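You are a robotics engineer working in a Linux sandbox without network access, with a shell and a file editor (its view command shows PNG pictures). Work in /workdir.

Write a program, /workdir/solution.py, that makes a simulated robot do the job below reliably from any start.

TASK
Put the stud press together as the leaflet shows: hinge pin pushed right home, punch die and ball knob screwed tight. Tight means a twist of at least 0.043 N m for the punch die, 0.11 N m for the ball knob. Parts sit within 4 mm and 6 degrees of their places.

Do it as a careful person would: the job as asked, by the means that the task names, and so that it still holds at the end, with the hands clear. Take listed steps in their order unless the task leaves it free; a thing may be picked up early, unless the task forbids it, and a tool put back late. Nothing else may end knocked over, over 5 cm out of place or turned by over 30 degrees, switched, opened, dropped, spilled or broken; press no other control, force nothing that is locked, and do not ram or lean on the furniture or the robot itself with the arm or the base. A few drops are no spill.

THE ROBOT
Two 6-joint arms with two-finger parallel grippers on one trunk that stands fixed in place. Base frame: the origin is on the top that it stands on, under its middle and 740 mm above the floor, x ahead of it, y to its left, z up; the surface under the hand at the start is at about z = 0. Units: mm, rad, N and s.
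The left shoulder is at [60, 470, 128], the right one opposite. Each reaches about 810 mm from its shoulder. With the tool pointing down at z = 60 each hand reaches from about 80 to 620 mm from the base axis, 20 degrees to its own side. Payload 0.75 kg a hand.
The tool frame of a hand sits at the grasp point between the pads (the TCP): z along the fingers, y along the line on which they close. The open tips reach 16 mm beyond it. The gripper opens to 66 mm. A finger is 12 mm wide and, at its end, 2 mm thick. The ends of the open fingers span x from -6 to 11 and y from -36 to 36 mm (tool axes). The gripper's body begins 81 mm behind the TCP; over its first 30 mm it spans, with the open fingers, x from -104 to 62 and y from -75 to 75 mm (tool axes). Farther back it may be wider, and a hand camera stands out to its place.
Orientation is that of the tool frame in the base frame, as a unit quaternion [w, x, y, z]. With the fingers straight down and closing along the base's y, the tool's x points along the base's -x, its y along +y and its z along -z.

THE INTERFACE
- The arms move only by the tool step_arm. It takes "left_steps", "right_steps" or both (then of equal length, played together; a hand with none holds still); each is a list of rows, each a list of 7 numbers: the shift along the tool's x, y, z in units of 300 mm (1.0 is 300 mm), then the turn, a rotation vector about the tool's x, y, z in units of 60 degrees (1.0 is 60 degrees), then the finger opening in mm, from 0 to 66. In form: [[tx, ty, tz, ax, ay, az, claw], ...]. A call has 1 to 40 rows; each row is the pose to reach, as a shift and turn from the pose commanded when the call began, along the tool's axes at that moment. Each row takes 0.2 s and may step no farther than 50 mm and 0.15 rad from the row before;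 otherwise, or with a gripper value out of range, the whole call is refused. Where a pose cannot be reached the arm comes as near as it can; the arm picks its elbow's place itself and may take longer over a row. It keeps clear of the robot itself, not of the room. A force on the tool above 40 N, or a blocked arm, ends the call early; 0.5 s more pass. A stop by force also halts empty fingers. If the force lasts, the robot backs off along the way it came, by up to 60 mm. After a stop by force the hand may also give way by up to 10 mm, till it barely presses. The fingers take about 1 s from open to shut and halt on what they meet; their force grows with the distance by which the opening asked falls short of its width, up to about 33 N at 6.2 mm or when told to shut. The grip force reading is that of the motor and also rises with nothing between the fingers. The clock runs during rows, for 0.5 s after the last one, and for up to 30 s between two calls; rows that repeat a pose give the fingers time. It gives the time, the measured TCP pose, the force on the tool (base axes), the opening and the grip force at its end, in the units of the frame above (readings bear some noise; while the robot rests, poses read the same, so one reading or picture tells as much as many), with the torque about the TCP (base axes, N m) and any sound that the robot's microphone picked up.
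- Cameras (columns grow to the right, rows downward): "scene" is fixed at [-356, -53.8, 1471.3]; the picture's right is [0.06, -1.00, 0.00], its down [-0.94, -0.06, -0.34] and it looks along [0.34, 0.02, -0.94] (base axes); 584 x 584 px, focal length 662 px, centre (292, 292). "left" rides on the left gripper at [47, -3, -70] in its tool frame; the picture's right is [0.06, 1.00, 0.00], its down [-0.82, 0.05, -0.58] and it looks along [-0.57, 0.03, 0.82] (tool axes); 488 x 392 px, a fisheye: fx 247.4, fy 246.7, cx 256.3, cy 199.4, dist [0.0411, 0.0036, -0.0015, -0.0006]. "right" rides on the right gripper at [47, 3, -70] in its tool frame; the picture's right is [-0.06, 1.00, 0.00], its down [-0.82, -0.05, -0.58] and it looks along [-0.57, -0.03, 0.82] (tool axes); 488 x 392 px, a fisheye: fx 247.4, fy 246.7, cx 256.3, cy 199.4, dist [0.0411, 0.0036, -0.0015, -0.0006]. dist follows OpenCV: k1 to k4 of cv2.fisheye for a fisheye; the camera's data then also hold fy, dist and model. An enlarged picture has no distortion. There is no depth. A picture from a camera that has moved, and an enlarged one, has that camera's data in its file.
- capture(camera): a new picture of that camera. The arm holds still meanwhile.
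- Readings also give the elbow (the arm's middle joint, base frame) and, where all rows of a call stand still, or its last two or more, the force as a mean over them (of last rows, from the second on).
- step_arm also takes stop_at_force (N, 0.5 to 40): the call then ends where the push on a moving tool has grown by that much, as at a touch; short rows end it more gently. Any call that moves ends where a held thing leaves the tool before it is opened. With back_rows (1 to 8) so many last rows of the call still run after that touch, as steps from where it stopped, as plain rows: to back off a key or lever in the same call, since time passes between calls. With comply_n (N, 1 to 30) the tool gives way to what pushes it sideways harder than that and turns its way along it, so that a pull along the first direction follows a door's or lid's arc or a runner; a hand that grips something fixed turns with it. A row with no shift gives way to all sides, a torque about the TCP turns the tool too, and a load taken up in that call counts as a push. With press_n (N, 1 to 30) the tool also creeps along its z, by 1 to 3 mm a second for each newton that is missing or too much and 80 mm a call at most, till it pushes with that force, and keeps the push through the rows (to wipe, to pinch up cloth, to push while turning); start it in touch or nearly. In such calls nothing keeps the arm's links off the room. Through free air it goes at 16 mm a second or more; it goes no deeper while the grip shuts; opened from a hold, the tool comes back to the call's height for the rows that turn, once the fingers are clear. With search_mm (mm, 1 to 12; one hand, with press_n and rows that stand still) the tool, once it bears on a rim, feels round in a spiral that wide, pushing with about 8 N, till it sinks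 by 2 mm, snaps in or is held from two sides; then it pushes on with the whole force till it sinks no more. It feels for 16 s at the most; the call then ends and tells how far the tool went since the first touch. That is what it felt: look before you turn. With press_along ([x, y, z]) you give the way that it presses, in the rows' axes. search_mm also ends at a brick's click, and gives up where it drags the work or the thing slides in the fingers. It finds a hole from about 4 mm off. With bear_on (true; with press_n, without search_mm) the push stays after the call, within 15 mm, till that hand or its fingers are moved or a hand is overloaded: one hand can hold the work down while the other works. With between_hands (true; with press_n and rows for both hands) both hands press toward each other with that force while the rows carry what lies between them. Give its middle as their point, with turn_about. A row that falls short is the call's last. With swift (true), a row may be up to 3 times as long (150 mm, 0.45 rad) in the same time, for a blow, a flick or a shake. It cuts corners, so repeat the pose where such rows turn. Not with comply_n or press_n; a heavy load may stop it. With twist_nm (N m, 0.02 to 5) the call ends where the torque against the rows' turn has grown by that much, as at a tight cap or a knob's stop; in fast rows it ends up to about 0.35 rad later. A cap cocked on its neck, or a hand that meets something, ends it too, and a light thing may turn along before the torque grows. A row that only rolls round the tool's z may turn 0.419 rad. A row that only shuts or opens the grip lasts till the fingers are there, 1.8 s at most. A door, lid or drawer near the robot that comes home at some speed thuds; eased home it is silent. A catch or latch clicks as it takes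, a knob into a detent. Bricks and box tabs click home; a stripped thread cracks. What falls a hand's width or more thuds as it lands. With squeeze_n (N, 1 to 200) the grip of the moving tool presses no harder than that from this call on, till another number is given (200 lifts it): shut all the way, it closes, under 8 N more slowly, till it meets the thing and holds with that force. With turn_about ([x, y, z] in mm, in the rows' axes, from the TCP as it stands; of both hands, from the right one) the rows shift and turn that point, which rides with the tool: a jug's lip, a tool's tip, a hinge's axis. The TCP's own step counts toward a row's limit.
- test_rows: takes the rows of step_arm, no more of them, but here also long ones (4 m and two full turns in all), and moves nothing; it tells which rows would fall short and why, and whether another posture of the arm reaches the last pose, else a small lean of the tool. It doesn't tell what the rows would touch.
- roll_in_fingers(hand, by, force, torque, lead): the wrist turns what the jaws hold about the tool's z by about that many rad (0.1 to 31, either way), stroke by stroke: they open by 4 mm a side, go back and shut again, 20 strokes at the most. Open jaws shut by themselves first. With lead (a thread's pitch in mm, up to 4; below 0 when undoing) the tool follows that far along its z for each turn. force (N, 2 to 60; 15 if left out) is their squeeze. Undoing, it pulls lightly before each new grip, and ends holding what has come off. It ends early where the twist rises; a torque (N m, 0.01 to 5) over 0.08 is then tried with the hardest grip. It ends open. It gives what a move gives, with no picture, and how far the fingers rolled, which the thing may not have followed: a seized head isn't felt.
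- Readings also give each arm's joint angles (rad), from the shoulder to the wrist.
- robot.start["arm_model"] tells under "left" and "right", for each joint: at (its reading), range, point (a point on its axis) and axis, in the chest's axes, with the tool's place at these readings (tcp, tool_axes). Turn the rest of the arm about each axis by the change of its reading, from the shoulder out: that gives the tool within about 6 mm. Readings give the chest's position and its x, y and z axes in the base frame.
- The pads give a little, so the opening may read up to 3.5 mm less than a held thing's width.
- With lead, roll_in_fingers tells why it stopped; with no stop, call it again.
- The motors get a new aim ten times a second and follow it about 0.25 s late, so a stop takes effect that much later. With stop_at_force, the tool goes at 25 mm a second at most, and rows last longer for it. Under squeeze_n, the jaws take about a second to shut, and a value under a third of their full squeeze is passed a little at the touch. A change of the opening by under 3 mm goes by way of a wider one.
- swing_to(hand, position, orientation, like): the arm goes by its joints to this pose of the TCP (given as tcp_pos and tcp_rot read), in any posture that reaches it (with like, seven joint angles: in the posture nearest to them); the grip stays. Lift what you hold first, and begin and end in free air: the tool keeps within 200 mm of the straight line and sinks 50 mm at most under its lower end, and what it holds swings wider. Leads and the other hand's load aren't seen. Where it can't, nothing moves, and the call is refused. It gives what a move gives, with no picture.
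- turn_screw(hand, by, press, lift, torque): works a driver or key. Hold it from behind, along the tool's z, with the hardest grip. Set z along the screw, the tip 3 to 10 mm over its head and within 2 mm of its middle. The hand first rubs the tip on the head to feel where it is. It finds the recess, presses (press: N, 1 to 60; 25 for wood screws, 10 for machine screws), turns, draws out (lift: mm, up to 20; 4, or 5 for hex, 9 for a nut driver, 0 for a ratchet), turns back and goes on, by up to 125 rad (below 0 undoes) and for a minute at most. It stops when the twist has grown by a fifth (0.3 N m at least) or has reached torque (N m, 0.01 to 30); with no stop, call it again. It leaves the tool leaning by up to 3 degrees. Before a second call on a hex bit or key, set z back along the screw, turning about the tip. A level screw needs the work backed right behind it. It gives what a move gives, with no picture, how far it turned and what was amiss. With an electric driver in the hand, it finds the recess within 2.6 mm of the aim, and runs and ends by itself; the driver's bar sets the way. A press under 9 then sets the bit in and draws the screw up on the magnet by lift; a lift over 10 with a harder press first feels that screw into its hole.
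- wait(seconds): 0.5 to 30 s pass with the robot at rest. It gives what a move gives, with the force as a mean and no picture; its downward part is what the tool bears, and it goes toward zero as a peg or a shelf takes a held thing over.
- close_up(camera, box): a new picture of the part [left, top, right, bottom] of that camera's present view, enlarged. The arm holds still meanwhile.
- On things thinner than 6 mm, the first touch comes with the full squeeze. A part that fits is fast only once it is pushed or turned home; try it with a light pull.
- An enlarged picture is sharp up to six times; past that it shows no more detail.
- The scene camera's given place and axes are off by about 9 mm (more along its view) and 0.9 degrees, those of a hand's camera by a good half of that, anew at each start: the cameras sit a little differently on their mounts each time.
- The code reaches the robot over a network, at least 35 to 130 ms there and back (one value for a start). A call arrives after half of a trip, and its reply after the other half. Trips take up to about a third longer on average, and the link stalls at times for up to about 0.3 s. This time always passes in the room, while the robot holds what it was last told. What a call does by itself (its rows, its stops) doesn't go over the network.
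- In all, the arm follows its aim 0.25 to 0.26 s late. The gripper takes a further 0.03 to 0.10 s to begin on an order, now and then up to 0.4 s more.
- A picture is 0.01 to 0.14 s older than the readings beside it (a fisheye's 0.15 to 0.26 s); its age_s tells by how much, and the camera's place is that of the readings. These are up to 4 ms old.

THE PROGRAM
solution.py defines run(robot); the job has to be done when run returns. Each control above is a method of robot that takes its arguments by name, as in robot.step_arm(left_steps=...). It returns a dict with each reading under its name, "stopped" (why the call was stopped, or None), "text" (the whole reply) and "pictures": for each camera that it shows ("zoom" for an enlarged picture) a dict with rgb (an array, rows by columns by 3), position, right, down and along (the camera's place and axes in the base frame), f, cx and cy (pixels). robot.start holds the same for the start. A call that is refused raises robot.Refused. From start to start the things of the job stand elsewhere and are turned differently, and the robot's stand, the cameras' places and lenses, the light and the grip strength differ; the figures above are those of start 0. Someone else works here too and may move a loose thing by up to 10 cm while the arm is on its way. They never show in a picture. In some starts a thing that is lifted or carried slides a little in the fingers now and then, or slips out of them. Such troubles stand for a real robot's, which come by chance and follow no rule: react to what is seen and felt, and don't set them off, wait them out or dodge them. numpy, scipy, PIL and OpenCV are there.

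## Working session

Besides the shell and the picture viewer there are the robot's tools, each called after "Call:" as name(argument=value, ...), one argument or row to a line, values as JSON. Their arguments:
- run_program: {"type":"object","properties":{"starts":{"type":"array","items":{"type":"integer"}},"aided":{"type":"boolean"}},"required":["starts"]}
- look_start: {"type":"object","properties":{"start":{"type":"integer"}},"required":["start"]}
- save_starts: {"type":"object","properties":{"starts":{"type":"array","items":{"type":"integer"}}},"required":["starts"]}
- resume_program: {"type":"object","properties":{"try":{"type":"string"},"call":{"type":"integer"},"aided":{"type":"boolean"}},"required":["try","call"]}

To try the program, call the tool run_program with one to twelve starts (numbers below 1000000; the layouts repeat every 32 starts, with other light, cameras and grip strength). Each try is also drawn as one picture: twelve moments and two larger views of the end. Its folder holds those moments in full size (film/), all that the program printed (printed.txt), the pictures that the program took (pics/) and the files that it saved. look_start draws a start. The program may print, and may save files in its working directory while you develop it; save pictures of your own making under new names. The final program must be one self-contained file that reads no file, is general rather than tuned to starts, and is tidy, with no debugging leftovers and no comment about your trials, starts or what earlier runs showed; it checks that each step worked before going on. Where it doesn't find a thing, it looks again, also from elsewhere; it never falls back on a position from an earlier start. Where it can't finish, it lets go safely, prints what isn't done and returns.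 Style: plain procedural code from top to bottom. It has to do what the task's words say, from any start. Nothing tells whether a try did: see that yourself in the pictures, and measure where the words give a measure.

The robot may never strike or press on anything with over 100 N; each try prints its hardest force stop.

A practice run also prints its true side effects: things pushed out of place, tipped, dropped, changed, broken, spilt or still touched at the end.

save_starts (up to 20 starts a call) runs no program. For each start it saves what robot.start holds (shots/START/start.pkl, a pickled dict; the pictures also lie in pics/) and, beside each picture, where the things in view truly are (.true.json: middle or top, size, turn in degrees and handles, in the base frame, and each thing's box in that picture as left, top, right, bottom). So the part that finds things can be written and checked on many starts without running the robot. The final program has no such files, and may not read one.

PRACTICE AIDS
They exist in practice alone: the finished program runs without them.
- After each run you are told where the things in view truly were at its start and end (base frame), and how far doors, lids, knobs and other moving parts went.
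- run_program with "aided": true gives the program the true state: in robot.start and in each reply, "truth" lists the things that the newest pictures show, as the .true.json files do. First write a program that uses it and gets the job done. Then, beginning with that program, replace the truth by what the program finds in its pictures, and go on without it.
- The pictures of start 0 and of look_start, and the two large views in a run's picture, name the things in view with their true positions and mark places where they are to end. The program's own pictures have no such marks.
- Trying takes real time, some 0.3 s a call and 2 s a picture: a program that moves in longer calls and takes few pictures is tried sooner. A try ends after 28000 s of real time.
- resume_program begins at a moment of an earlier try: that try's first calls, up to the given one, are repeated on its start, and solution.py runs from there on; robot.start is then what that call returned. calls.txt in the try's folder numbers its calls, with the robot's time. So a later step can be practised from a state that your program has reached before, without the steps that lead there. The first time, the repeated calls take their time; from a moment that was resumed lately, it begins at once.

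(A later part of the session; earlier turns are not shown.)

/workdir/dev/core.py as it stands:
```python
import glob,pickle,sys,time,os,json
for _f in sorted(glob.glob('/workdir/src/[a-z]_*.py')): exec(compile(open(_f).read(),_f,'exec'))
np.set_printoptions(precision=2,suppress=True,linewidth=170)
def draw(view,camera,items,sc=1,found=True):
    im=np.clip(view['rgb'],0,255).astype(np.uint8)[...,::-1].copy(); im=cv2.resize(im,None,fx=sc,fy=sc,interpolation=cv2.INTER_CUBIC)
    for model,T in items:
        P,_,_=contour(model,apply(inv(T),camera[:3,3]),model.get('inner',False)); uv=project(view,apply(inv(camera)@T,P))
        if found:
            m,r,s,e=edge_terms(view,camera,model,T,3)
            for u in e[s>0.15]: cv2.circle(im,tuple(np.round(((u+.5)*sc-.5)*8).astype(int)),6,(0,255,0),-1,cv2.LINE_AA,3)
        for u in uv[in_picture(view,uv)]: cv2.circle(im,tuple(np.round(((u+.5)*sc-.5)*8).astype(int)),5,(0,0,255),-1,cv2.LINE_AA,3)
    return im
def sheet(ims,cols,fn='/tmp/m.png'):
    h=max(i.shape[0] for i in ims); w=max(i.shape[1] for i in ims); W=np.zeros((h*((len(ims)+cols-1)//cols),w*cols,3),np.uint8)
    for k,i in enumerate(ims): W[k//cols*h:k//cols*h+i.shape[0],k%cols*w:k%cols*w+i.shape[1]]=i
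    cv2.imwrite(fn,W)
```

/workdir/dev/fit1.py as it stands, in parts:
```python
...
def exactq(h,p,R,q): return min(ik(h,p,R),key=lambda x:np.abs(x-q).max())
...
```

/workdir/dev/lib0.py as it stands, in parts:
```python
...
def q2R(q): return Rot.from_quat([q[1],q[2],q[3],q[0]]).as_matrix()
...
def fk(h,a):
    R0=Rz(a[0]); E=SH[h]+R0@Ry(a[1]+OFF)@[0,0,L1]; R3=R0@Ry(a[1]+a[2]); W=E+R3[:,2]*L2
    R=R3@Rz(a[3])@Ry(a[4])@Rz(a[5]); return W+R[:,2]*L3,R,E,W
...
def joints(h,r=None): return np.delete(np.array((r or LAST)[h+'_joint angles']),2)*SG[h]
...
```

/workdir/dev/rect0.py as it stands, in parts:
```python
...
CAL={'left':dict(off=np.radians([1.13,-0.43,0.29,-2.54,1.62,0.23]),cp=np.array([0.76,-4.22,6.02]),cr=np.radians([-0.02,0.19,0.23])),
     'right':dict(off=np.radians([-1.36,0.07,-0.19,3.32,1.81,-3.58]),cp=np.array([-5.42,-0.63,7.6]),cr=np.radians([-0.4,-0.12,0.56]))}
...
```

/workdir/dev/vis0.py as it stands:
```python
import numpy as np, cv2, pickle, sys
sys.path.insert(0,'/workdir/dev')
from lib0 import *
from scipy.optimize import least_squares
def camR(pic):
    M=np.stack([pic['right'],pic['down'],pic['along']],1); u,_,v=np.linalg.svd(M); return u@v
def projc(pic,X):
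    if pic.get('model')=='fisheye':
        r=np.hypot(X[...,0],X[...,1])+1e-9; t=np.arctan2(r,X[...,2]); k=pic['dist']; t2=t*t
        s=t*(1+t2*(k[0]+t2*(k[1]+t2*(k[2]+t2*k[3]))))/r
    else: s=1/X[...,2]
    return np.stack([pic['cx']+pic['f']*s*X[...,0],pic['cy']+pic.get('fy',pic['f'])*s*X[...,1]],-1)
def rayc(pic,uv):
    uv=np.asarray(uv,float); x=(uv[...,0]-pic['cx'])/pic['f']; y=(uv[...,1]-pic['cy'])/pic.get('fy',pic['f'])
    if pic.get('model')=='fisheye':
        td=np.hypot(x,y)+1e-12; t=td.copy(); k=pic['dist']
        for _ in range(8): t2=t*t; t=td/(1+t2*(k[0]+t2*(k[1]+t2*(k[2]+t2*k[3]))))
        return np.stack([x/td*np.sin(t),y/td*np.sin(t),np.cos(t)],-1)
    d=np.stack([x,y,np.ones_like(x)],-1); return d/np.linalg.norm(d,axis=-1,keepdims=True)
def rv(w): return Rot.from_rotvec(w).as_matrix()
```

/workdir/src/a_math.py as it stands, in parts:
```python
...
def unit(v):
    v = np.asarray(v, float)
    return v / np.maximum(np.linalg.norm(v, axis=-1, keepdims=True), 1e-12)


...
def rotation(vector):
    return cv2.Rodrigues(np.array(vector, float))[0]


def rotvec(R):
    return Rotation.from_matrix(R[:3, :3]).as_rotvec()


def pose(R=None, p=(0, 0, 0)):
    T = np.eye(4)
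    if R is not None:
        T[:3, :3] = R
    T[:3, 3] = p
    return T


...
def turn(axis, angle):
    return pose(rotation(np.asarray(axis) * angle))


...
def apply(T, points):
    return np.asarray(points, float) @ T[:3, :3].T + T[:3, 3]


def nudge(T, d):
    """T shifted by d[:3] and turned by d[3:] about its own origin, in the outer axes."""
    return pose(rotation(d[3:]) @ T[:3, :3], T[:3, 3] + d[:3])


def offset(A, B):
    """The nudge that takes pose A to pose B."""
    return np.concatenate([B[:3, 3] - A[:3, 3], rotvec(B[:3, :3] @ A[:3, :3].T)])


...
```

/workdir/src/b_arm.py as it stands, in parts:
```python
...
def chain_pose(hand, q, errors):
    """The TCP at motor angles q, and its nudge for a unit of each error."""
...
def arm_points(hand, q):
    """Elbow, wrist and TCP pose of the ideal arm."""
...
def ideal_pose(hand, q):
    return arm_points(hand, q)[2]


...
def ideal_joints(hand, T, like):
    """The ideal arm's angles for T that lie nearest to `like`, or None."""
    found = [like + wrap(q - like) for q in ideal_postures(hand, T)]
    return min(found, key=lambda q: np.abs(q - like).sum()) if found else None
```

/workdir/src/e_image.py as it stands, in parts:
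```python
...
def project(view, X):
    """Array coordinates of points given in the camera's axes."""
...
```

```bash
cd /workdir/dev && cat > fr.py <<'E'
from core import *
def exact(h,q,p,R):
    T=pose(R,p)
    for _ in range(2):
        P,J=chain_pose(h,q,np.zeros(18)); J=J[:,[5,7,10,12,14,16]]; w=np.array([1/.1]*3+[1/.0006]*3)
        A=np.vstack([J*w[:,None],np.eye(6)/.0003]); q0=q if _==0 else q0
        q=q+np.linalg.lstsq(A,np.concatenate([offset(P,T)*w,(q0-q)/.0003]),rcond=None)[0]
    return q
def lev(h,q):
    E,W,T=arm_points(h,q); _,J=chain_pose(h,q,np.zeros(18)); ax=J[3:,[5,7,10,12,14,16]].T; S=SHOULDER[h]
    tq=lambda a,r: np.dot(a,np.cross(r,-EZ))
    z,x=T[:3,2],T[:3,0]; u=rotation(EZ*q[0])@rotation(EY*q[1])[:,2]
    return [[],[tq(ax[1],unit(E-S)),tq(ax[1],unit(W-E)),tq(ax[1],z),tq(ax[1],x)],[tq(ax[2],unit(W-E)),tq(ax[2],z),tq(ax[2],x)],[tq(ax[3],z),tq(ax[3],x)],[tq(ax[4],z),tq(ax[4],x)],[tq(ax[5],x)]]
np.set_printoptions(precision=1)
for s in (5,9):
  D=pickle.load(open(f'../runs/010_start{s}/fr.pkl','rb'))
  for h in HANDS:
    mir=np.array([-1,1,1,-1,1,-1]) if h=='left' else 1
    rows=[]
    for rec in D:
        for i,sg in ((1,1),(2,-1)):
            r=rec[i][2][h]; q=exact(h,r['q'],*r['p']); rows.append((q,r['cmd']-q,rec[i][1]*mir*sg,r['q']-q))
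    print(s,h,'q-exact',np.mean([r[3] for r in rows],0)*1e3,np.std([r[3] for r in rows],0)*1e3)
    for j in range(6):
        A=np.array([lev(h,q)[j]+[1,sg[j]] for q,l,sg,_ in rows]); y=np.array([r[1][j] for r in rows])*1e3
        x=np.linalg.lstsq(A,y,rcond=None)[0]; A=np.c_[A,np.abs(A[:,:-2]@x[:-2])*A[:,-1]/100]; x2=np.linalg.lstsq(A,y,rcond=None)[0]
        print(' ',j,x,'res',np.std(y-A[:,:-1]@x).round(2),'| ',x2[-2:],np.std(y-A@x2).round(2))
for rec in (D[0],D[3]):
    h='right'; q0=exact(h,rec[2][2][h]['q'],*rec[2][2][h]['p'])
    print(np.array([[d*1e3,*((exact(h,r[h]['q'],*r[h]['p'])-q0)*s*1e3)] for d,s,r in rec[3:]]).T)
E
python3 fr.py
```

```text
5 left q-exact [-0.1 -0.   0.1  0.   0.2  0.1] [0.4 0.4 0.3 0.3 0.2 0.2]
  0 [0.9 4.5] res 9.52 |  [4.5 0. ] 9.52
  1 [-22.   27.4  -4.6  12.8 -20.3   7.6] res 5.92 |  [ 26.  -93.3] 3.8
  2 [-42.6 -13.2   0.   44.4   6.5] res 9.46 |  [-18.1  51.2] 9.16
  3 [3.9 6.8 3.4 4.5] res 10.74 |  [ -1.4 176.2] 10.42
  4 [ 4.6 -6.9 -8.6  2.2] res 7.7 |  [ 2.2 -0. ] 7.7
  5 [-6.2 -2.2  3.9] res 8.28 |  [ -2.6 207.2] 7.49
5 right q-exact [ 0.1 -0.   0.1 -0.1  0.1 -0.2] [0.4 0.3 0.3 0.2 0.3 0.2]
  0 [-6.6  4.8] res 10.46 |  [4.8 0. ] 10.46
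  1 [-12.6 -45.7   1.3  -4.6  35.5   6. ] res 3.33 |  [-5.2 30. ] 3.21
  2 [ 91.8 -14.2  27.1 -67.9   8.8] res 6.65 |  [10.6 -2.7] 6.65
  3 [3.6 9.5 4.  2.9] res 10.98 |  [  4.1 -27.9] 10.96
  4 [  4.3 -11.9 -10.7   2.2] res 7.5 |  [ 0.1 30.8] 7.49
  5 [-11.4  -0.7   3.6] res 9.56 |  [ 2.3 22.8] 9.53
9 left q-exact [-0.1  0.1  0.2  0.1  0.1  0.2] [0.3 0.3 0.3 0.3 0.2 0.2]
  0 [2.2 4.3] res 7.45 |  [4.3 0. ] 7.45
  1 [-22.4   1.9  -5.7   2.3   1.6   6. ] res 3.65 |  [5.8 5.7] 3.65
  2 [-35.2  -5.3   6.3  32.9   9.6] res 6.31 |  [8.2 3.5] 6.31
  3 [4.4 3.6 0.7 4.3] res 10.34 |  [ 3.6 29.5] 10.33
  4 [ 0.1  3.8 -0.2  2.1] res 4.96 |  [   3.9 -138.2] 4.91
  5 [-6.5 -1.4  4.2] res 6.54 |  [ 3.6 18. ] 6.53
9 right q-exact [-0.   0.   0.1 -0.1  0.1 -0.2] [0.4 0.3 0.3 0.2 0.3 0.2]
  0 [-5.1  5.4] res 5.34 |  [5.4 0. ] 5.34
  1 [-21.3   1.6  -4.7   3.   -2.9   6.6] res 3.34 |  [ 6.2 11. ] 3.33
  2 [ 40.1  -8.8  21.2 -24.3   7. ] res 4.64 |  [-0.9 37.4] 4.51
  3 [-1.7 -1.4  7.1  2.8] res 5.93 |  [  3.4 -66.8] 5.92
  4 [-7.6  1.   0.3  3.5] res 4.48 |  [  4.1 -12.6] 4.47
  5 [-0.3 -3.   4.7] res 6.0 |  [   5.7 -690.3] 5.98
[[ 5.  10.  15.  20.  25.  30.  35.  40.  45.  50.  55.  60. ]
 [-0.3  0.5  4.3 13.5 15.1 18.9 27.6 30.8 36.1 41.  45.  48.8]
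 [-1.2 -1.2 -0.8 -0.9  2.4  7.2 14.3 20.3 21.8 29.9 36.  40.9]
 [ 0.4  0.1 10.6 12.8 19.1 26.3 30.2 33.7 44.1 44.5 51.4 54.9]
 [-0.5 -0.6  8.5  8.4 17.7 24.7 26.  34.8 36.9 38.1 48.8 57.3]
 [ 1.7  3.3  6.6  8.8 12.5 19.9 27.6 31.6 33.1 38.8 45.5 49.1]
 [-0.2  3.  13.9 15.9 20.9 23.8 29.6 33.  43.8 43.9 53.5 56. ]]
[[ 5.  10.  15.  20.  25.  30.  35.  40.  45.  50.  55.  60. ]
 [-0.3  0.3  0.9  6.8 14.9 16.8 25.9 26.5 38.3 40.1 45.5 51.7]
 [-0.  -0.2  5.2  5.3 10.5 13.4 22.4 26.3 29.5 31.9 41.6 47.1]
 [-0.2  0.   5.   5.7  7.   9.  19.3 21.  27.9 28.2 42.  48.6]
 [-1.4 16.1 22.7 31.7 22.8 33.6 36.8 52.9 34.9 48.1 51.3 55. ]
 [-0.3  6.9  8.6 21.3 20.9 30.8 31.  39.6 39.8 50.  49.8 49.3]
 [ 3.1  3.1  2.8  2.8 19.9 22.  26.9 26.9 47.9 45.  52.1 57.2]]
```

```bash
cd /workdir/dev && cat >> fr.py <<'E'
print('----')
from scipy.optimize import least_squares
for s in (5,9):
  D=pickle.load(open(f'../runs/010_start{s}/fr.pkl','rb')); S0=pickle.load(open(f'../shots/{s}/start.pkl','rb'))
  for h in HANDS:
    mir=np.array([-1,1,1,-1,1,-1]) if h=='left' else 1
    rows=[]
    for rec in D:
        for i,sg in ((1,1),(2,-1)):
            r=rec[i][2][h]; q=exact(h,r['q'],*r['p']); rows.append((q,r['cmd'],rec[i][1]*mir*sg))
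    w,x,y,z=S0[h+'_tcp_rot']; T0=pose(Rotation.from_quat([x,y,z,w]).as_matrix(),S0[h+'_tcp_pos'])
    As=[np.array([lev(h,q)[j]+[sg[j]] for q,l,sg in rows]) for j in range(6)]
    def f(d,show=False):
        M=nudge(T0,d)@inv(T0); L=np.array([ideal_joints(h,M@ideal_pose(h,c),c)-q for q,c,_ in rows])*1e3; out=[]
        for j in range(6):
            x=np.linalg.lstsq(As[j],L[:,j],rcond=None)[0]; out.append(L[:,j]-As[j]@x)
            if show: print(' ',j,x,np.std(out[-1]).round(1))
        return np.concatenate(out)
    d=least_squares(f,np.zeros(6),x_scale=[1,1,1,.002,.002,.002]).x; print(s,h,T0[:3,3],S0[h+'_tcp_rot'],'->',nudge(T0,d)[:3,3],rotvec(nudge(T0,d)@turn(EY,np.pi))*1e3); f(d,True)
E
python3 fr.py | sed -n '/----/,$p'
```

```text
----
5 left [335.4 379.7 331.6] [-0.008, 0.0, 1.0, 0.003] -> [334.  379.8 338.4] [-0.1 -2.  -1.6]
  0 [5.4] 6.3
  1 [-16.9  -3.1  -4.7  11.6   7.8] 5.8
  2 [-25.   -0.9 -13.9   6.5] 8.5
  3 [-7.3  4.7  4.1] 5.6
  4 [-1.8 -6.1  2.2] 6.7
  5 [-3.4  3.9] 6.5
5 right [ 300.  -469.2  324.4] [-0.009, -0.004, 1.0, -0.001] -> [ 297.6 -469.4  329.2] [-1.6  1.1 10.2]
  0 [5.4] 6.5
  1 [ -9.8 -14.2  -2.3   1.9   5.5] 3.6
  2 [-8.4 -2.6  2.3 10.2] 7.4
  3 [-7.1  8.3  2.1] 7.1
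  4 [-3.2 -5.8  2.2] 6.0
  5 [-8.9  3.6] 8.6
9 left [358.4 376.5 266.2] [-0.01, 0.0, 1.0, 0.003] -> [358.6 376.2 273.1] [ 1.2  0.4 -0.6]
  0 [5.] 3.3
  1 [-16.5  -2.7  -7.5   3.6   5.9] 3.3
  2 [-28.2   7.3  -8.2   9.4] 4.8
  3 [-8.3  1.4  3.6] 5.1
  4 [-2.3 -5.5  2. ] 3.4
  5 [-1.9  4.2] 5.5
9 right [ 300.  -470.1  324.1] [-0.008, 0.003, 1.0, 0.0] -> [ 300.1 -470.   326.2] [-2.1  5.6 -6.6]
  0 [5.3] 4.1
  1 [-18.1  -5.6  -5.    0.4   6.8] 3.3
  2 [-2.6 -0.7  7.7  7.4] 4.0
  3 [-7.4 -0.7  2.2] 5.3
  4 [-10.3  -2.1   3.4] 3.9
  5 [1.6 4.8] 5.5
```

```bash
cd /workdir/dev && cat > fr2.py <<'E'
exec(open('fr.py').read().split('np.set_printoptions')[0])
np.set_printoptions(precision=0,linewidth=200)
for s,h in ((5,'left'),(9,'right')):
    D=pickle.load(open(f'../runs/010_start{s}/fr.pkl','rb'))
    mir=np.array([-1,1,1,-1,1,-1]) if h=='left' else 1
    for rec in D:
        L=[(r[h]['cmd']-exact(h,r[h]['q'],*r[h]['p']))*1e3 for d,sg,r in rec[:3]]; sg=rec[0][1]*mir
        print((rec[0][2][h]['cmd']*57.3).round(),'band',(L[1]-L[2])*sg/2,'mid',(L[1]+L[2])/2,'first',L[0]-(L[1]+L[2])/2)
E
python3 fr2.py
```

```text
[-42. -14.  85.  70.  88.  -4.] band [ 2.  8.  9.  8.  7. 11.] mid [13.  1. -3. -5. -9.  1.] first [  2. -11.   6.   4. -12.  11.]
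[  2. -28. 107. -29.  34.  14.] band [-4.  3. 13. -8. -3. -6.] mid [-10.   2.  -5.  19. -10. -13.] first [ 18.  -8.  15. -32.   0.  31.]
[  4. -34.  98. -11.  37. -52.] band [-5.  3.  8. 16.  4. 17.] mid [-13.   7. -12.  23.  -0. -14.] first [ 7. -9. -7.  1.  3. -3.]
[  3. -16.  86. -18.  44.  12.] band [5. 7. 5. 7. 7. 2.] mid [ -5.  -3.  -2.   6. -10.  -3.] first [-9.  6. -6.  4.  3.  2.]
[ -4.  -7.  67. -18.  66.  53.] band [10. 12.  5.  7.  4.  7.] mid [  7.  -3. -10.  -4.   6.   4.] first [-14.   9.  -6.   7.  -2.  -3.]
[-31. -17.  98.  44.  53.  -5.] band [ 4. 10. 10.  4.  2.  5.] mid [ 8. -1. -6. -4. -5.  7.] first [ -8. -11.   9.   1.   1.  -5.]
[-41.  -9.  57.  32. 104. -53.] band [6. 7. 8. 2. 2. 2.] mid [10. -4.  3. -6. -7.  1.] first [-8.  1.  5. -1. -5. -9.]
[ -7. -22.  85.  15.  53. -54.] band [ 8.  7.  8.  0. -2.  5.] mid [-7.  4. -6. 11. -3. -4.] first [ 22. -14.  24. -16. -18.  12.]
[ -9. -16.  84.  51.  47.   9.] band [13.  6.  9.  7.  7.  1.] mid [ -7.  -2.   2.  17.  -3. -11.] first [  0.   8. -18. -16.   2.  25.]
[-29.  15.  42.  26. 104. -53.] band [  3.  25. -21.   3. -13.  -2.] mid [  5. -15.  14.  -1.  -8.  -5.] first [-10.  15. -19.  -1.   5.  -4.]
[-41. -21. 100.  42.  53.  13.] band [4. 1. 3. 2. 7. 4.] mid [ 12.  -5.  -3. -10.  -7.  13.] first [-10.  -6.   3.   2.  -0.   3.]
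[-35. -35. 114. -45.  52.  18.] band [4. 2. 5. 6. 3. 0.] mid [  7.   7. -16.  -6.   9.  -4.] first [ 3. -7. 14. -6. -9.  7.]
[-29. -32. 100.  55.  81. -18.] band [ 8.  2. 14.  4.  4.  3.] mid [-4.  1. -2.  5.  4. -0.] first [ 17.  13. -26.  -0.   1.   4.]
[ -9. -25. 105. -53.  97.  15.] band [6. 7. 8. 2. 2. 6.] mid [-2. -3.  5. -1. -4.  1.] first [ 4.  5.  6. -6.  1. -0.]
[ 42. -14.  85. -70.  88.   4.] band [ 7. 11.  1.  4.  3.  3.] mid [-6. -2. -6.  4. -3. -1.] first [ 3. -0. -2. -1. -6.  5.]
[ -2. -28. 107.  29.  34. -14.] band [ 4.  5.  9. -3.  4. -1.] mid [  6.   3.  -3.  -5. -10.   5.] first [ -5. -12.   6.  -8.   1.   9.]
[ -4. -34.  98.  11.  37.  52.] band [2. 4. 9. 2. 2. 1.] mid [ -9.   1.  -6.  16.   2. -11.] first [  3.  -3. -13.  -9.  -1.  11.]
[ -3. -16.  86.  18.  44. -12.] band [5. 5. 4. 2. 6. 5.] mid [ -1.  -7.   4.  10. -11.  -2.] first [  7.  10. -17.  -8.   9.  -7.]
[  4.  -7.  67.  18.  66. -53.] band [ 7. 10.  5.  6.  1. 12.] mid [-1. -4. -3.  3. -5.  1.] first [  5.   5.  -5.   3.   1. -10.]
[ 31. -17.  98. -44.  53.   5.] band [3. 7. 7. 4. 1. 7.] mid [-5. -7. -5.  7. -1. -5.] first [  5. -12.  12.   0.  -5.   2.]
[ 41.  -9.  57. -32. 104.  53.] band [ 7.  7. 11.  4.  5.  8.] mid [-12.  -3.  -5.  10.  -5.  -2.] first [ 7.  2.  2.  4.  1. 11.]
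[  7. -22.  85. -15.  53.  54.] band [4. 4. 6. 3. 1. 4.] mid [-4. -3.  3.  0. -9.  1.] first [ 1. -8. 11. -6. -8.  3.]
[  9. -16.  84. -51.  47.  -9.] band [9. 5. 7. 4. 8. 4.] mid [ -8.  -3.  -6.  12.  -8. -10.] first [ 12.   5.  -0. -19.   3.   3.]
[ 29.  15.  42. -26. 104.  53.] band [ 6. 10.  8.  5.  2.  5.] mid [ -4. -18.   8.   5.  -5.   2.] first [ 7.  1. 10.  0. -7. 14.]
[ 41. -21. 100. -42.  53. -13.] band [ 8.  3.  4. -0.  3.  2.] mid [-7.  0. -8.  4. -6. -1.] first [  8. -13.  14.  -2.  -1.  -0.]
[ 35. -35. 114.  45.  52. -18.] band [1. 4. 9. 4. 6. 1.] mid [-10.   1.  -7.  17.   3. -12.] first [ 3. -6.  5. -5. -3. 11.]
[ 29. -32. 100. -55.  81.  18.] band [ 3.  2. 11.  2.  5.  9.] mid [-11.   1.  -5.   5.  -7.  -7.] first [-0.  4. -9. -6.  3. 11.]
[  9. -25. 105.  53.  97. -15.] band [ 8.  6. 11.  4.  5.  6.] mid [ 1.  1. -6.  8.  3.  0.] first [-9.  1. 12.  6. -2. -6.]
```

```bash
cd /workdir/dev && cat > fr2.py <<'E'
exec(open('fr.py').read().split('np.set_printoptions')[0])
np.set_printoptions(precision=1,linewidth=200)
for s,h in ((5,'left'),(9,'right')):
    D=pickle.load(open(f'../runs/010_start{s}/fr.pkl','rb'))
    for rec in D[0:10:3]:
        print(s,h)
        E=np.array([offset(ideal_pose(h,r[h]['cmd']),pose(r[h]['p'][1],r[h]['p'][0]))*[1,1,1,1e3,1e3,1e3] for d,sg,r in rec]); print(E.T)
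E
python3 fr2.py
```

```text
5 left
[[ -1.   -0.1  -3.4  -1.9  -0.6   0.8   0.9  -0.2   0.8   1.2   1.4   1.4   1.2   1.3   1.3]
 [ -4.2  -2.4  -2.9  -1.8  -0.7  -1.1  -0.7  -0.8  -0.8  -0.9  -1.8  -1.7  -2.3  -2.6  -1.9]
 [ -3.4  -5.7   3.8   1.2  -1.4  -3.8  -6.2  -5.   -6.3  -5.6  -7.2  -6.4  -6.4  -6.3  -5.3]
 [ -3.1  11.2  -5.1   1.1   7.2   8.4  13.6   6.6   9.8   9.9  15.5  11.5  13.1  12.4  12.7]
 [  7.    8.7  -2.9  -0.4   1.6   4.8  10.4   7.4  12.    7.3  10.7   9.5  12.4  15.4  10.4]
 [  8.2  11.4 -16.1  -7.1   4.6   6.9  12.4   7.1  11.1   5.8  10.2   9.9   9.8   7.6   7.3]]
5 left
[[ -1.2  -1.3   3.    1.1   0.   -1.3  -2.2  -2.1  -2.   -1.3  -0.6  -1.   -1.2  -1.3  -1.7]
 [  4.4   3.8  -1.8   0.3   3.1   3.1   3.9   2.1   4.4   4.3   5.1   5.7   3.7   4.8   3.7]
 [ -3.1  -4.5  -3.3  -4.7  -4.3  -3.1  -4.8  -4.2  -4.4  -4.6  -5.6  -5.4  -4.8  -5.3  -4.3]
 [ -9.3   8.2 -12.1  -4.1   1.   -5.8   0.1  -0.9   1.6  -0.3   2.7  -0.1  -0.    0.5  -3. ]
 [ 10.4  16.2   9.8  15.6  11.2   5.   10.5  12.2   9.6  14.1  13.5  14.   12.4  11.    8.2]
 [  8.7   2.8  -5.1  -3.1   3.    1.3  -0.6   0.6   7.2   2.4   1.6   1.6   1.4   3.9   1.4]]
5 left
[[-0.7 -2.3  1.  -0.9 -1.4 -2.2 -3.4 -3.4 -3.3 -2.5 -2.6 -2.9 -2.7 -2.4 -1.9]
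 [ 1.1  1.  -5.6 -3.3 -0.2  0.4  1.6  2.5  3.7  2.9  3.3  2.2  2.3  1.6  1.7]
 [ 0.5  3.9 -4.9 -2.4  1.2  1.5  3.5  3.9  3.6  2.9  3.6  3.2  3.   3.1  2.9]
 [10.6 -2.8 16.   9.3  2.8  2.9 -5.3 -5.2 -7.7 -0.2 -3.9 -4.3 -1.2 -3.6 -2.6]
 [ 5.6 -5.2 11.5 11.  -0.5 -5.6 -8.1 -4.7 -3.9 -4.5 -1.8 -4.4  0.5 -2.7 -0.7]
 [ 1.2  1.  -5.7 -6.5 -0.5  1.2 -0.2  1.9  0.8  3.2  4.2 -0.3 -1.2  0.4  1.2]]
5 left
[[ 0.4 -1.6  4.8  4.6  3.8  3.   2.1  1.   0.9  0.2  1.   0.7  0.2 -0.  -0.2]
 [ 3.  -0.  -6.4 -4.6 -2.2 -0.5  0.1  1.7  1.6  1.   0.8  0.3  0.7  1.6  1.6]
 [-1.   2.7 -8.3 -3.4 -3.  -2.1  0.1  3.3  4.9  4.2  2.9  3.3  3.6  3.8  3. ]
 [ 8.2 -3.2 13.8  6.1  2.   4.6 -0.2 -3.1 -6.7 -5.5 -2.5 -8.6 -0.1 -5.6 -6.1]
 [ 7.7 -6.2 23.  10.6 13.7  8.7  6.1  4.1 -2.6 -3.2 -1.2  0.1 -4.6 -5.  -3.2]
 [ 1.2 -8.  -5.3 -6.8  0.5  0.4  0.4  0.9  1.4  1.2 -0.   0.6  2.4  3.  -1.3]]
9 right
[[ -0.7   3.2  -2.8  -1.4  -0.    0.7   1.6   2.1   2.5   2.1   1.7   2.1   1.8   1.4   1.8]
 [  0.1   1.9   2.7   1.4   0.    0.9   2.8   2.2   2.5   3.4   2.7   2.7   1.7   2.2   2. ]
 [ -3.1  -5.4   1.1  -1.4  -3.9  -4.3  -5.9  -7.1  -6.6  -5.6  -6.4  -5.7  -5.4  -5.5  -6.4]
 [-11.9 -15.6   2.2  -5.5 -14.7 -14.9 -21.9 -19.1 -14.8 -16.3 -13.1 -18.3 -19.5 -15.9 -14. ]
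 [ 10.9  10.1  -2.4  -0.8   5.4  11.5  13.3  17.6  14.5  10.5  14.   15.9   9.5  12.1  16.7]
 [ -4.7 -12.4  14.8   2.4  -7.7  -6.4  -7.8 -11.6 -10.3  -5.6  -5.8  -9.3 -11.4  -8.   -8.7]]
9 right
[[ -0.8  -0.3   3.5   1.7   0.3   0.1  -0.5  -0.9  -1.1  -0.3  -0.4  -1.3  -1.4  -0.5  -1.2]
 [ -3.   -2.5   1.6  -1.1  -1.4  -3.2  -2.5  -2.7  -3.5  -1.7  -2.3  -2.1  -2.8  -2.4  -2. ]
 [ -4.7  -4.5  -2.9  -4.3  -3.4  -4.1  -2.2  -5.7  -5.   -5.3  -5.3  -5.4  -5.1  -4.2  -4.7]
 [  5.7 -15.2  -0.   -9.3  -1.   -5.5  -5.8  -7.8  -5.2  -7.1  -1.3  -8.4  -6.5  -6.8  -8.7]
 [ 13.   16.3   9.1  16.3  11.2  14.3   4.1  15.8  12.2  14.6  12.7  16.5  12.2  13.4  18.5]
 [-10.8  -0.3   1.8  -5.7  -3.   -2.9  -1.7  -6.   -9.2  -2.5  -3.2  -7.   -5.9  -5.4  -2.8]]
9 right
[[ -0.   -2.6   1.5  -0.6  -0.9  -1.1  -1.3  -1.   -0.8  -2.   -1.4  -0.6  -1.6  -0.9  -2.3]
 [ -0.7  -1.6   6.1   3.6   1.2  -0.5  -0.9  -0.8  -0.8  -0.8  -1.2  -0.9  -0.7  -0.8  -0.2]
 [ -0.8   2.8  -6.8  -4.1  -0.5   0.5  -0.1   0.7   1.8   3.    2.8   1.4   2.3   1.    3. ]
 [-16.9  -3.6 -19.  -12.7  -9.4  -3.1  -5.2  -9.4  -4.8  -3.6  -1.7  -3.7  -1.1  -5.1  -4.4]
 [  0.3  -1.3  11.7   9.4  -1.   -3.1   3.2   3.5   1.3  -4.   -0.1  -2.6  -1.5   1.3  -3. ]
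 [  0.6   1.    2.    2.9   0.3   1.1   0.7   1.6   1.    1.6   0.3  -0.6   0.1  -3.9  -1.4]]
9 right
[[  2.4   1.1   4.6   2.9   3.6   1.1   0.8   1.1   1.5   1.3   1.6   1.4   1.4   1.2   0.9]
 [ -0.4   0.4   5.8   3.2   1.1   0.   -0.5  -0.2  -1.4  -1.1  -1.2  -0.1  -1.   -1.1  -0.6]
 [ -2.2   1.1 -11.7  -7.7  -4.2  -2.6  -0.9   1.3   2.6   2.3   2.9   0.8   2.4   3.    0.9]
 [-12.7   0.9 -19.  -12.7 -10.9 -10.1  -5.2  -7.5  -0.5  -3.1   0.1   1.2  -1.7   0.1  -2.8]
 [ 11.5   0.4  22.2  18.3   7.8  10.4  10.3   1.2  -2.5   3.4  -2.5   2.4   2.5  -1.3  -1.1]
 [  3.8   0.4  -0.4  -0.3   1.6  -1.9   0.4   2.9   0.9  -2.2  -0.4  -2.7  -3.3  -2.9  -3.7]]
```

```bash
cd /workdir/dev
cat >> core.py <<'E'
def toview(pic): return dict(rgb=cv2.GaussianBlur(pic['rgb'].astype(np.float32),(0,0),0.6),lens={k:v for k,v in pic.items() if k!='rgb'})
def campose(pic): return pose(np.stack([pic['right'],pic['down'],pic['along']],1),pic['position'])
def rect(view,C,O,U,V,ur,vr,sc=4,grid=10):
    u=np.arange(ur[0],ur[1],1/sc); v=np.arange(vr[1],vr[0],-1/sc); uu,vv=np.meshgrid(u,v)
    X=np.array(O)+uu[...,None]*np.array(U)+vv[...,None]*np.array(V)
    m=project(view,apply(inv(C),X)).astype(np.float32); im=cv2.remap(np.clip(view['rgb'],0,255).astype(np.uint8)[...,::-1].copy(),m,None,cv2.INTER_CUBIC)
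    o=im.copy()
    for g in range(int(np.ceil(ur[0]/grid))*grid,int(ur[1]),grid):
        x=int((g-ur[0])*sc); cv2.line(o,(x,0),(x,9999),(0,255,255),1)
        if g%(2*grid)==0: [cv2.putText(i,str(g),(x+2,12),0,0.4,(0,0,255),1) for i in (im,o)]
    for g in range(int(np.ceil(vr[0]/grid))*grid,int(vr[1]),grid):
        y=int((vr[1]-g)*sc); cv2.line(o,(0,y),(9999,y),(0,255,255),1)
        if g%(2*grid)==0: [cv2.putText(i,str(g),(2,y-2),0,0.4,(0,0,255),1) for i in (im,o)]
    return cv2.addWeighted(im,0.75,o,0.25,0)
E
python3 - <<'E'
from core import *
ims=[]
for s in (0,1,4,5,7,8,9,10,12,13):
    p=pickle.load(open(f'../shots/{s}/start.pkl','rb'))['pictures']['scene']
    ims.append(rect(toview(p),campose(p),[0,0,0],-EY,EX,(-850,750),(-250,750),0.36,100))
sheet(ims,3)
E
```

```text
(no output)
```

View /tmp/m.png

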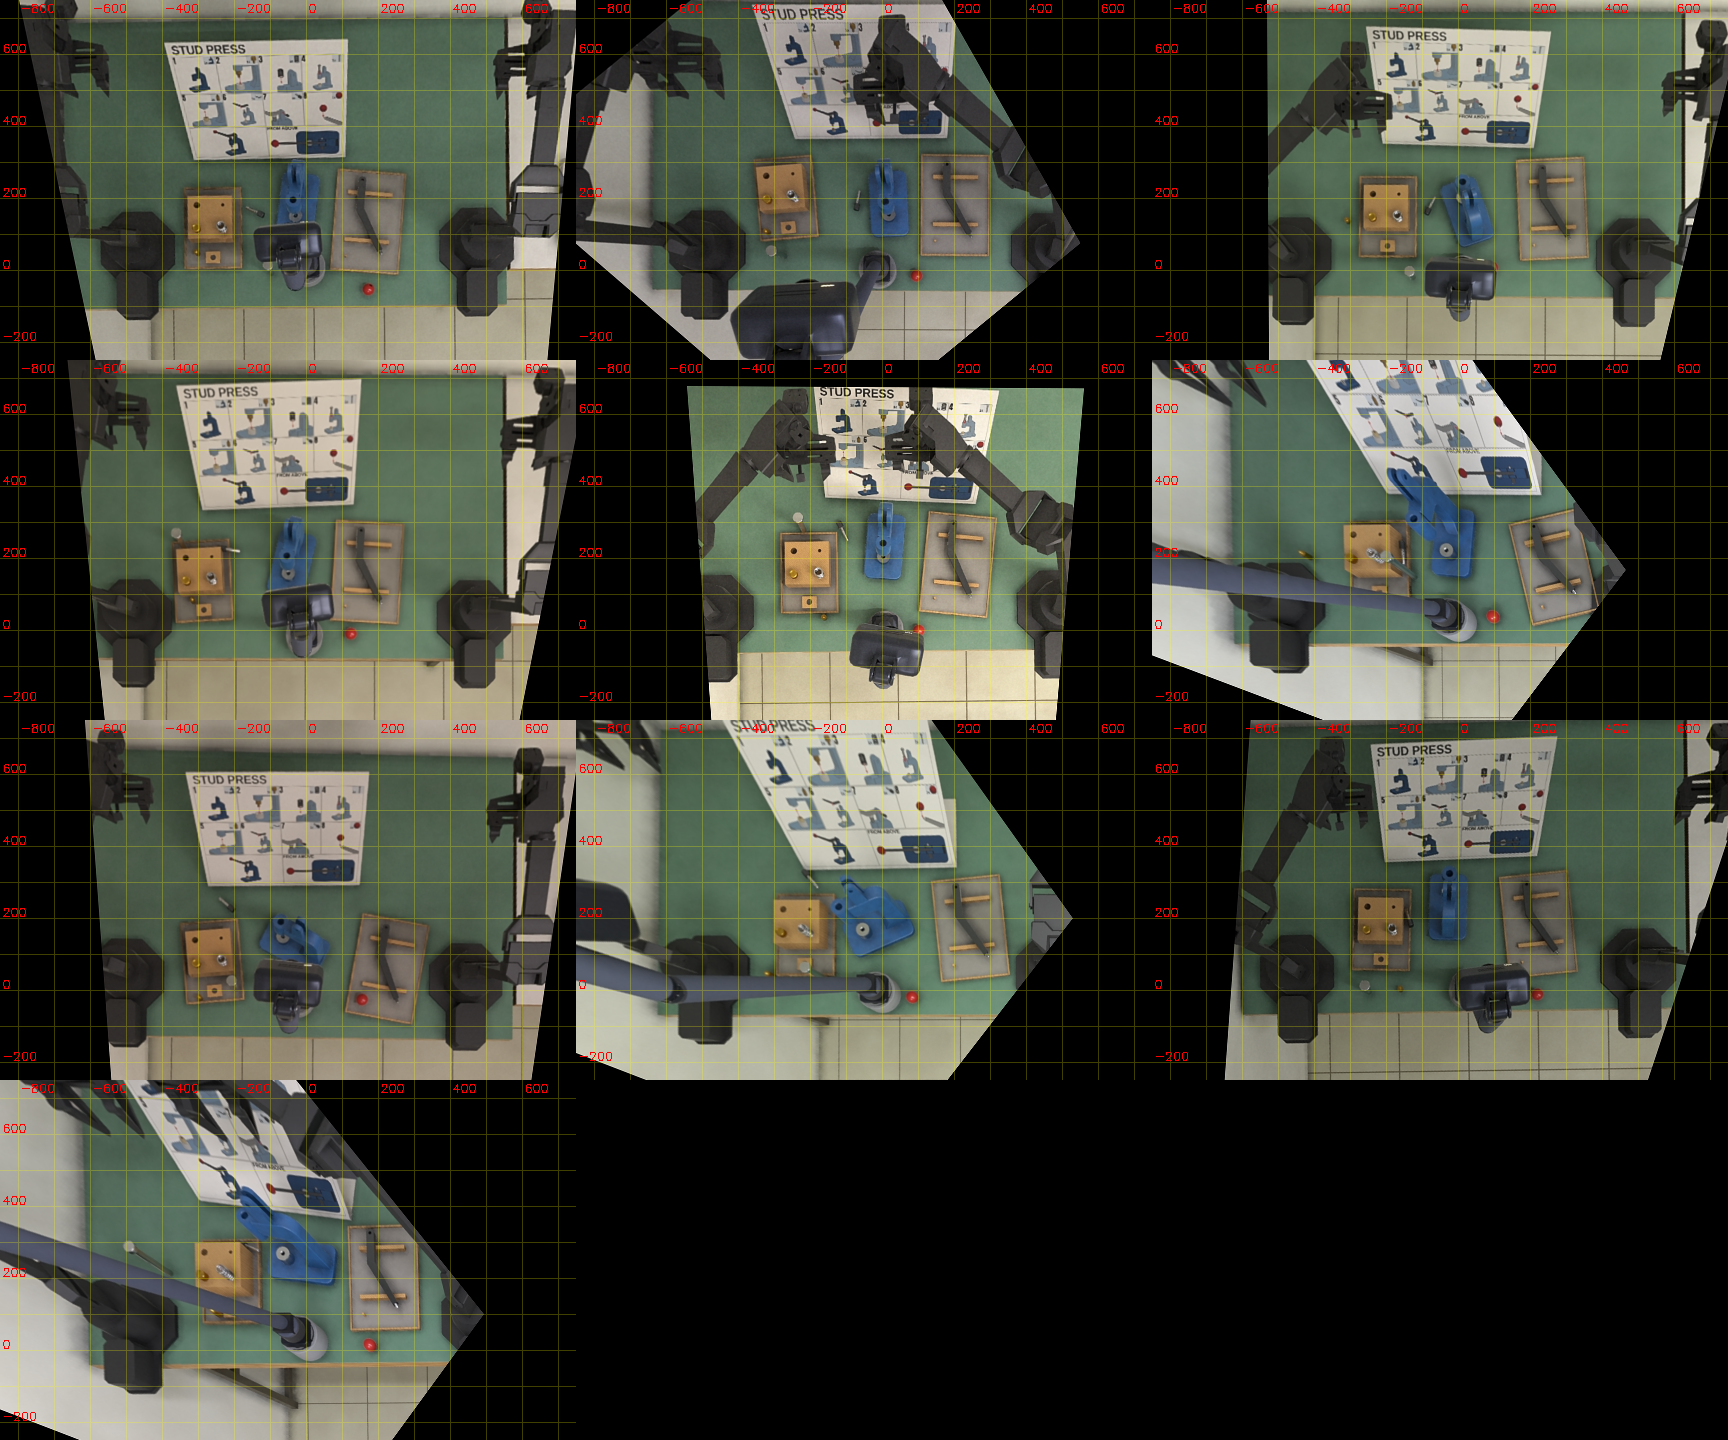

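```bash
cd /workdir/dev && python3 - <<'E'
from core import *
import rect0, vis0
S=pickle.load(open('/workdir/runs/006_start0/shots.pkl','rb'))[-4:]
ims=[]
for s,U,V,O,ur,vr in ((S[1],1,0,-81,(-110,110),(-120,100)),(S[3],2,0,0,(-240,30),(-120,100)),(S[2],2,0,0,(-300,30),(-120,100))):
    c,R=rect0.campose(s); r=s['read']; p=np.array(r['left_tcp_pos']); Rt=vis0.q2R(r['left_tcp_rot'])
    q=rect0.exactq('left',p,Rt,vis0.joints('left',r)); p,Rt,_,_=vis0.fk('left',q+rect0.CAL['left']['off'])
    v=toview(s['pic']); v['rgb']=(v['rgb']/255)**0.55*255
    print(Rt.T@(c-p),r['left_finger_gap'])
    ims.append(rect(v,pose(R,c),p+Rt[:,2]*O,Rt[:,U],Rt[:,V],ur,vr,2.5,10))
sheet(ims,3)
E
```

```text
[ 25.82  -5.51 298.02] 65.9
[  36.55 -251.04  -52.13] 65.9
[  36.55 -251.04  -52.13] 65.9
```

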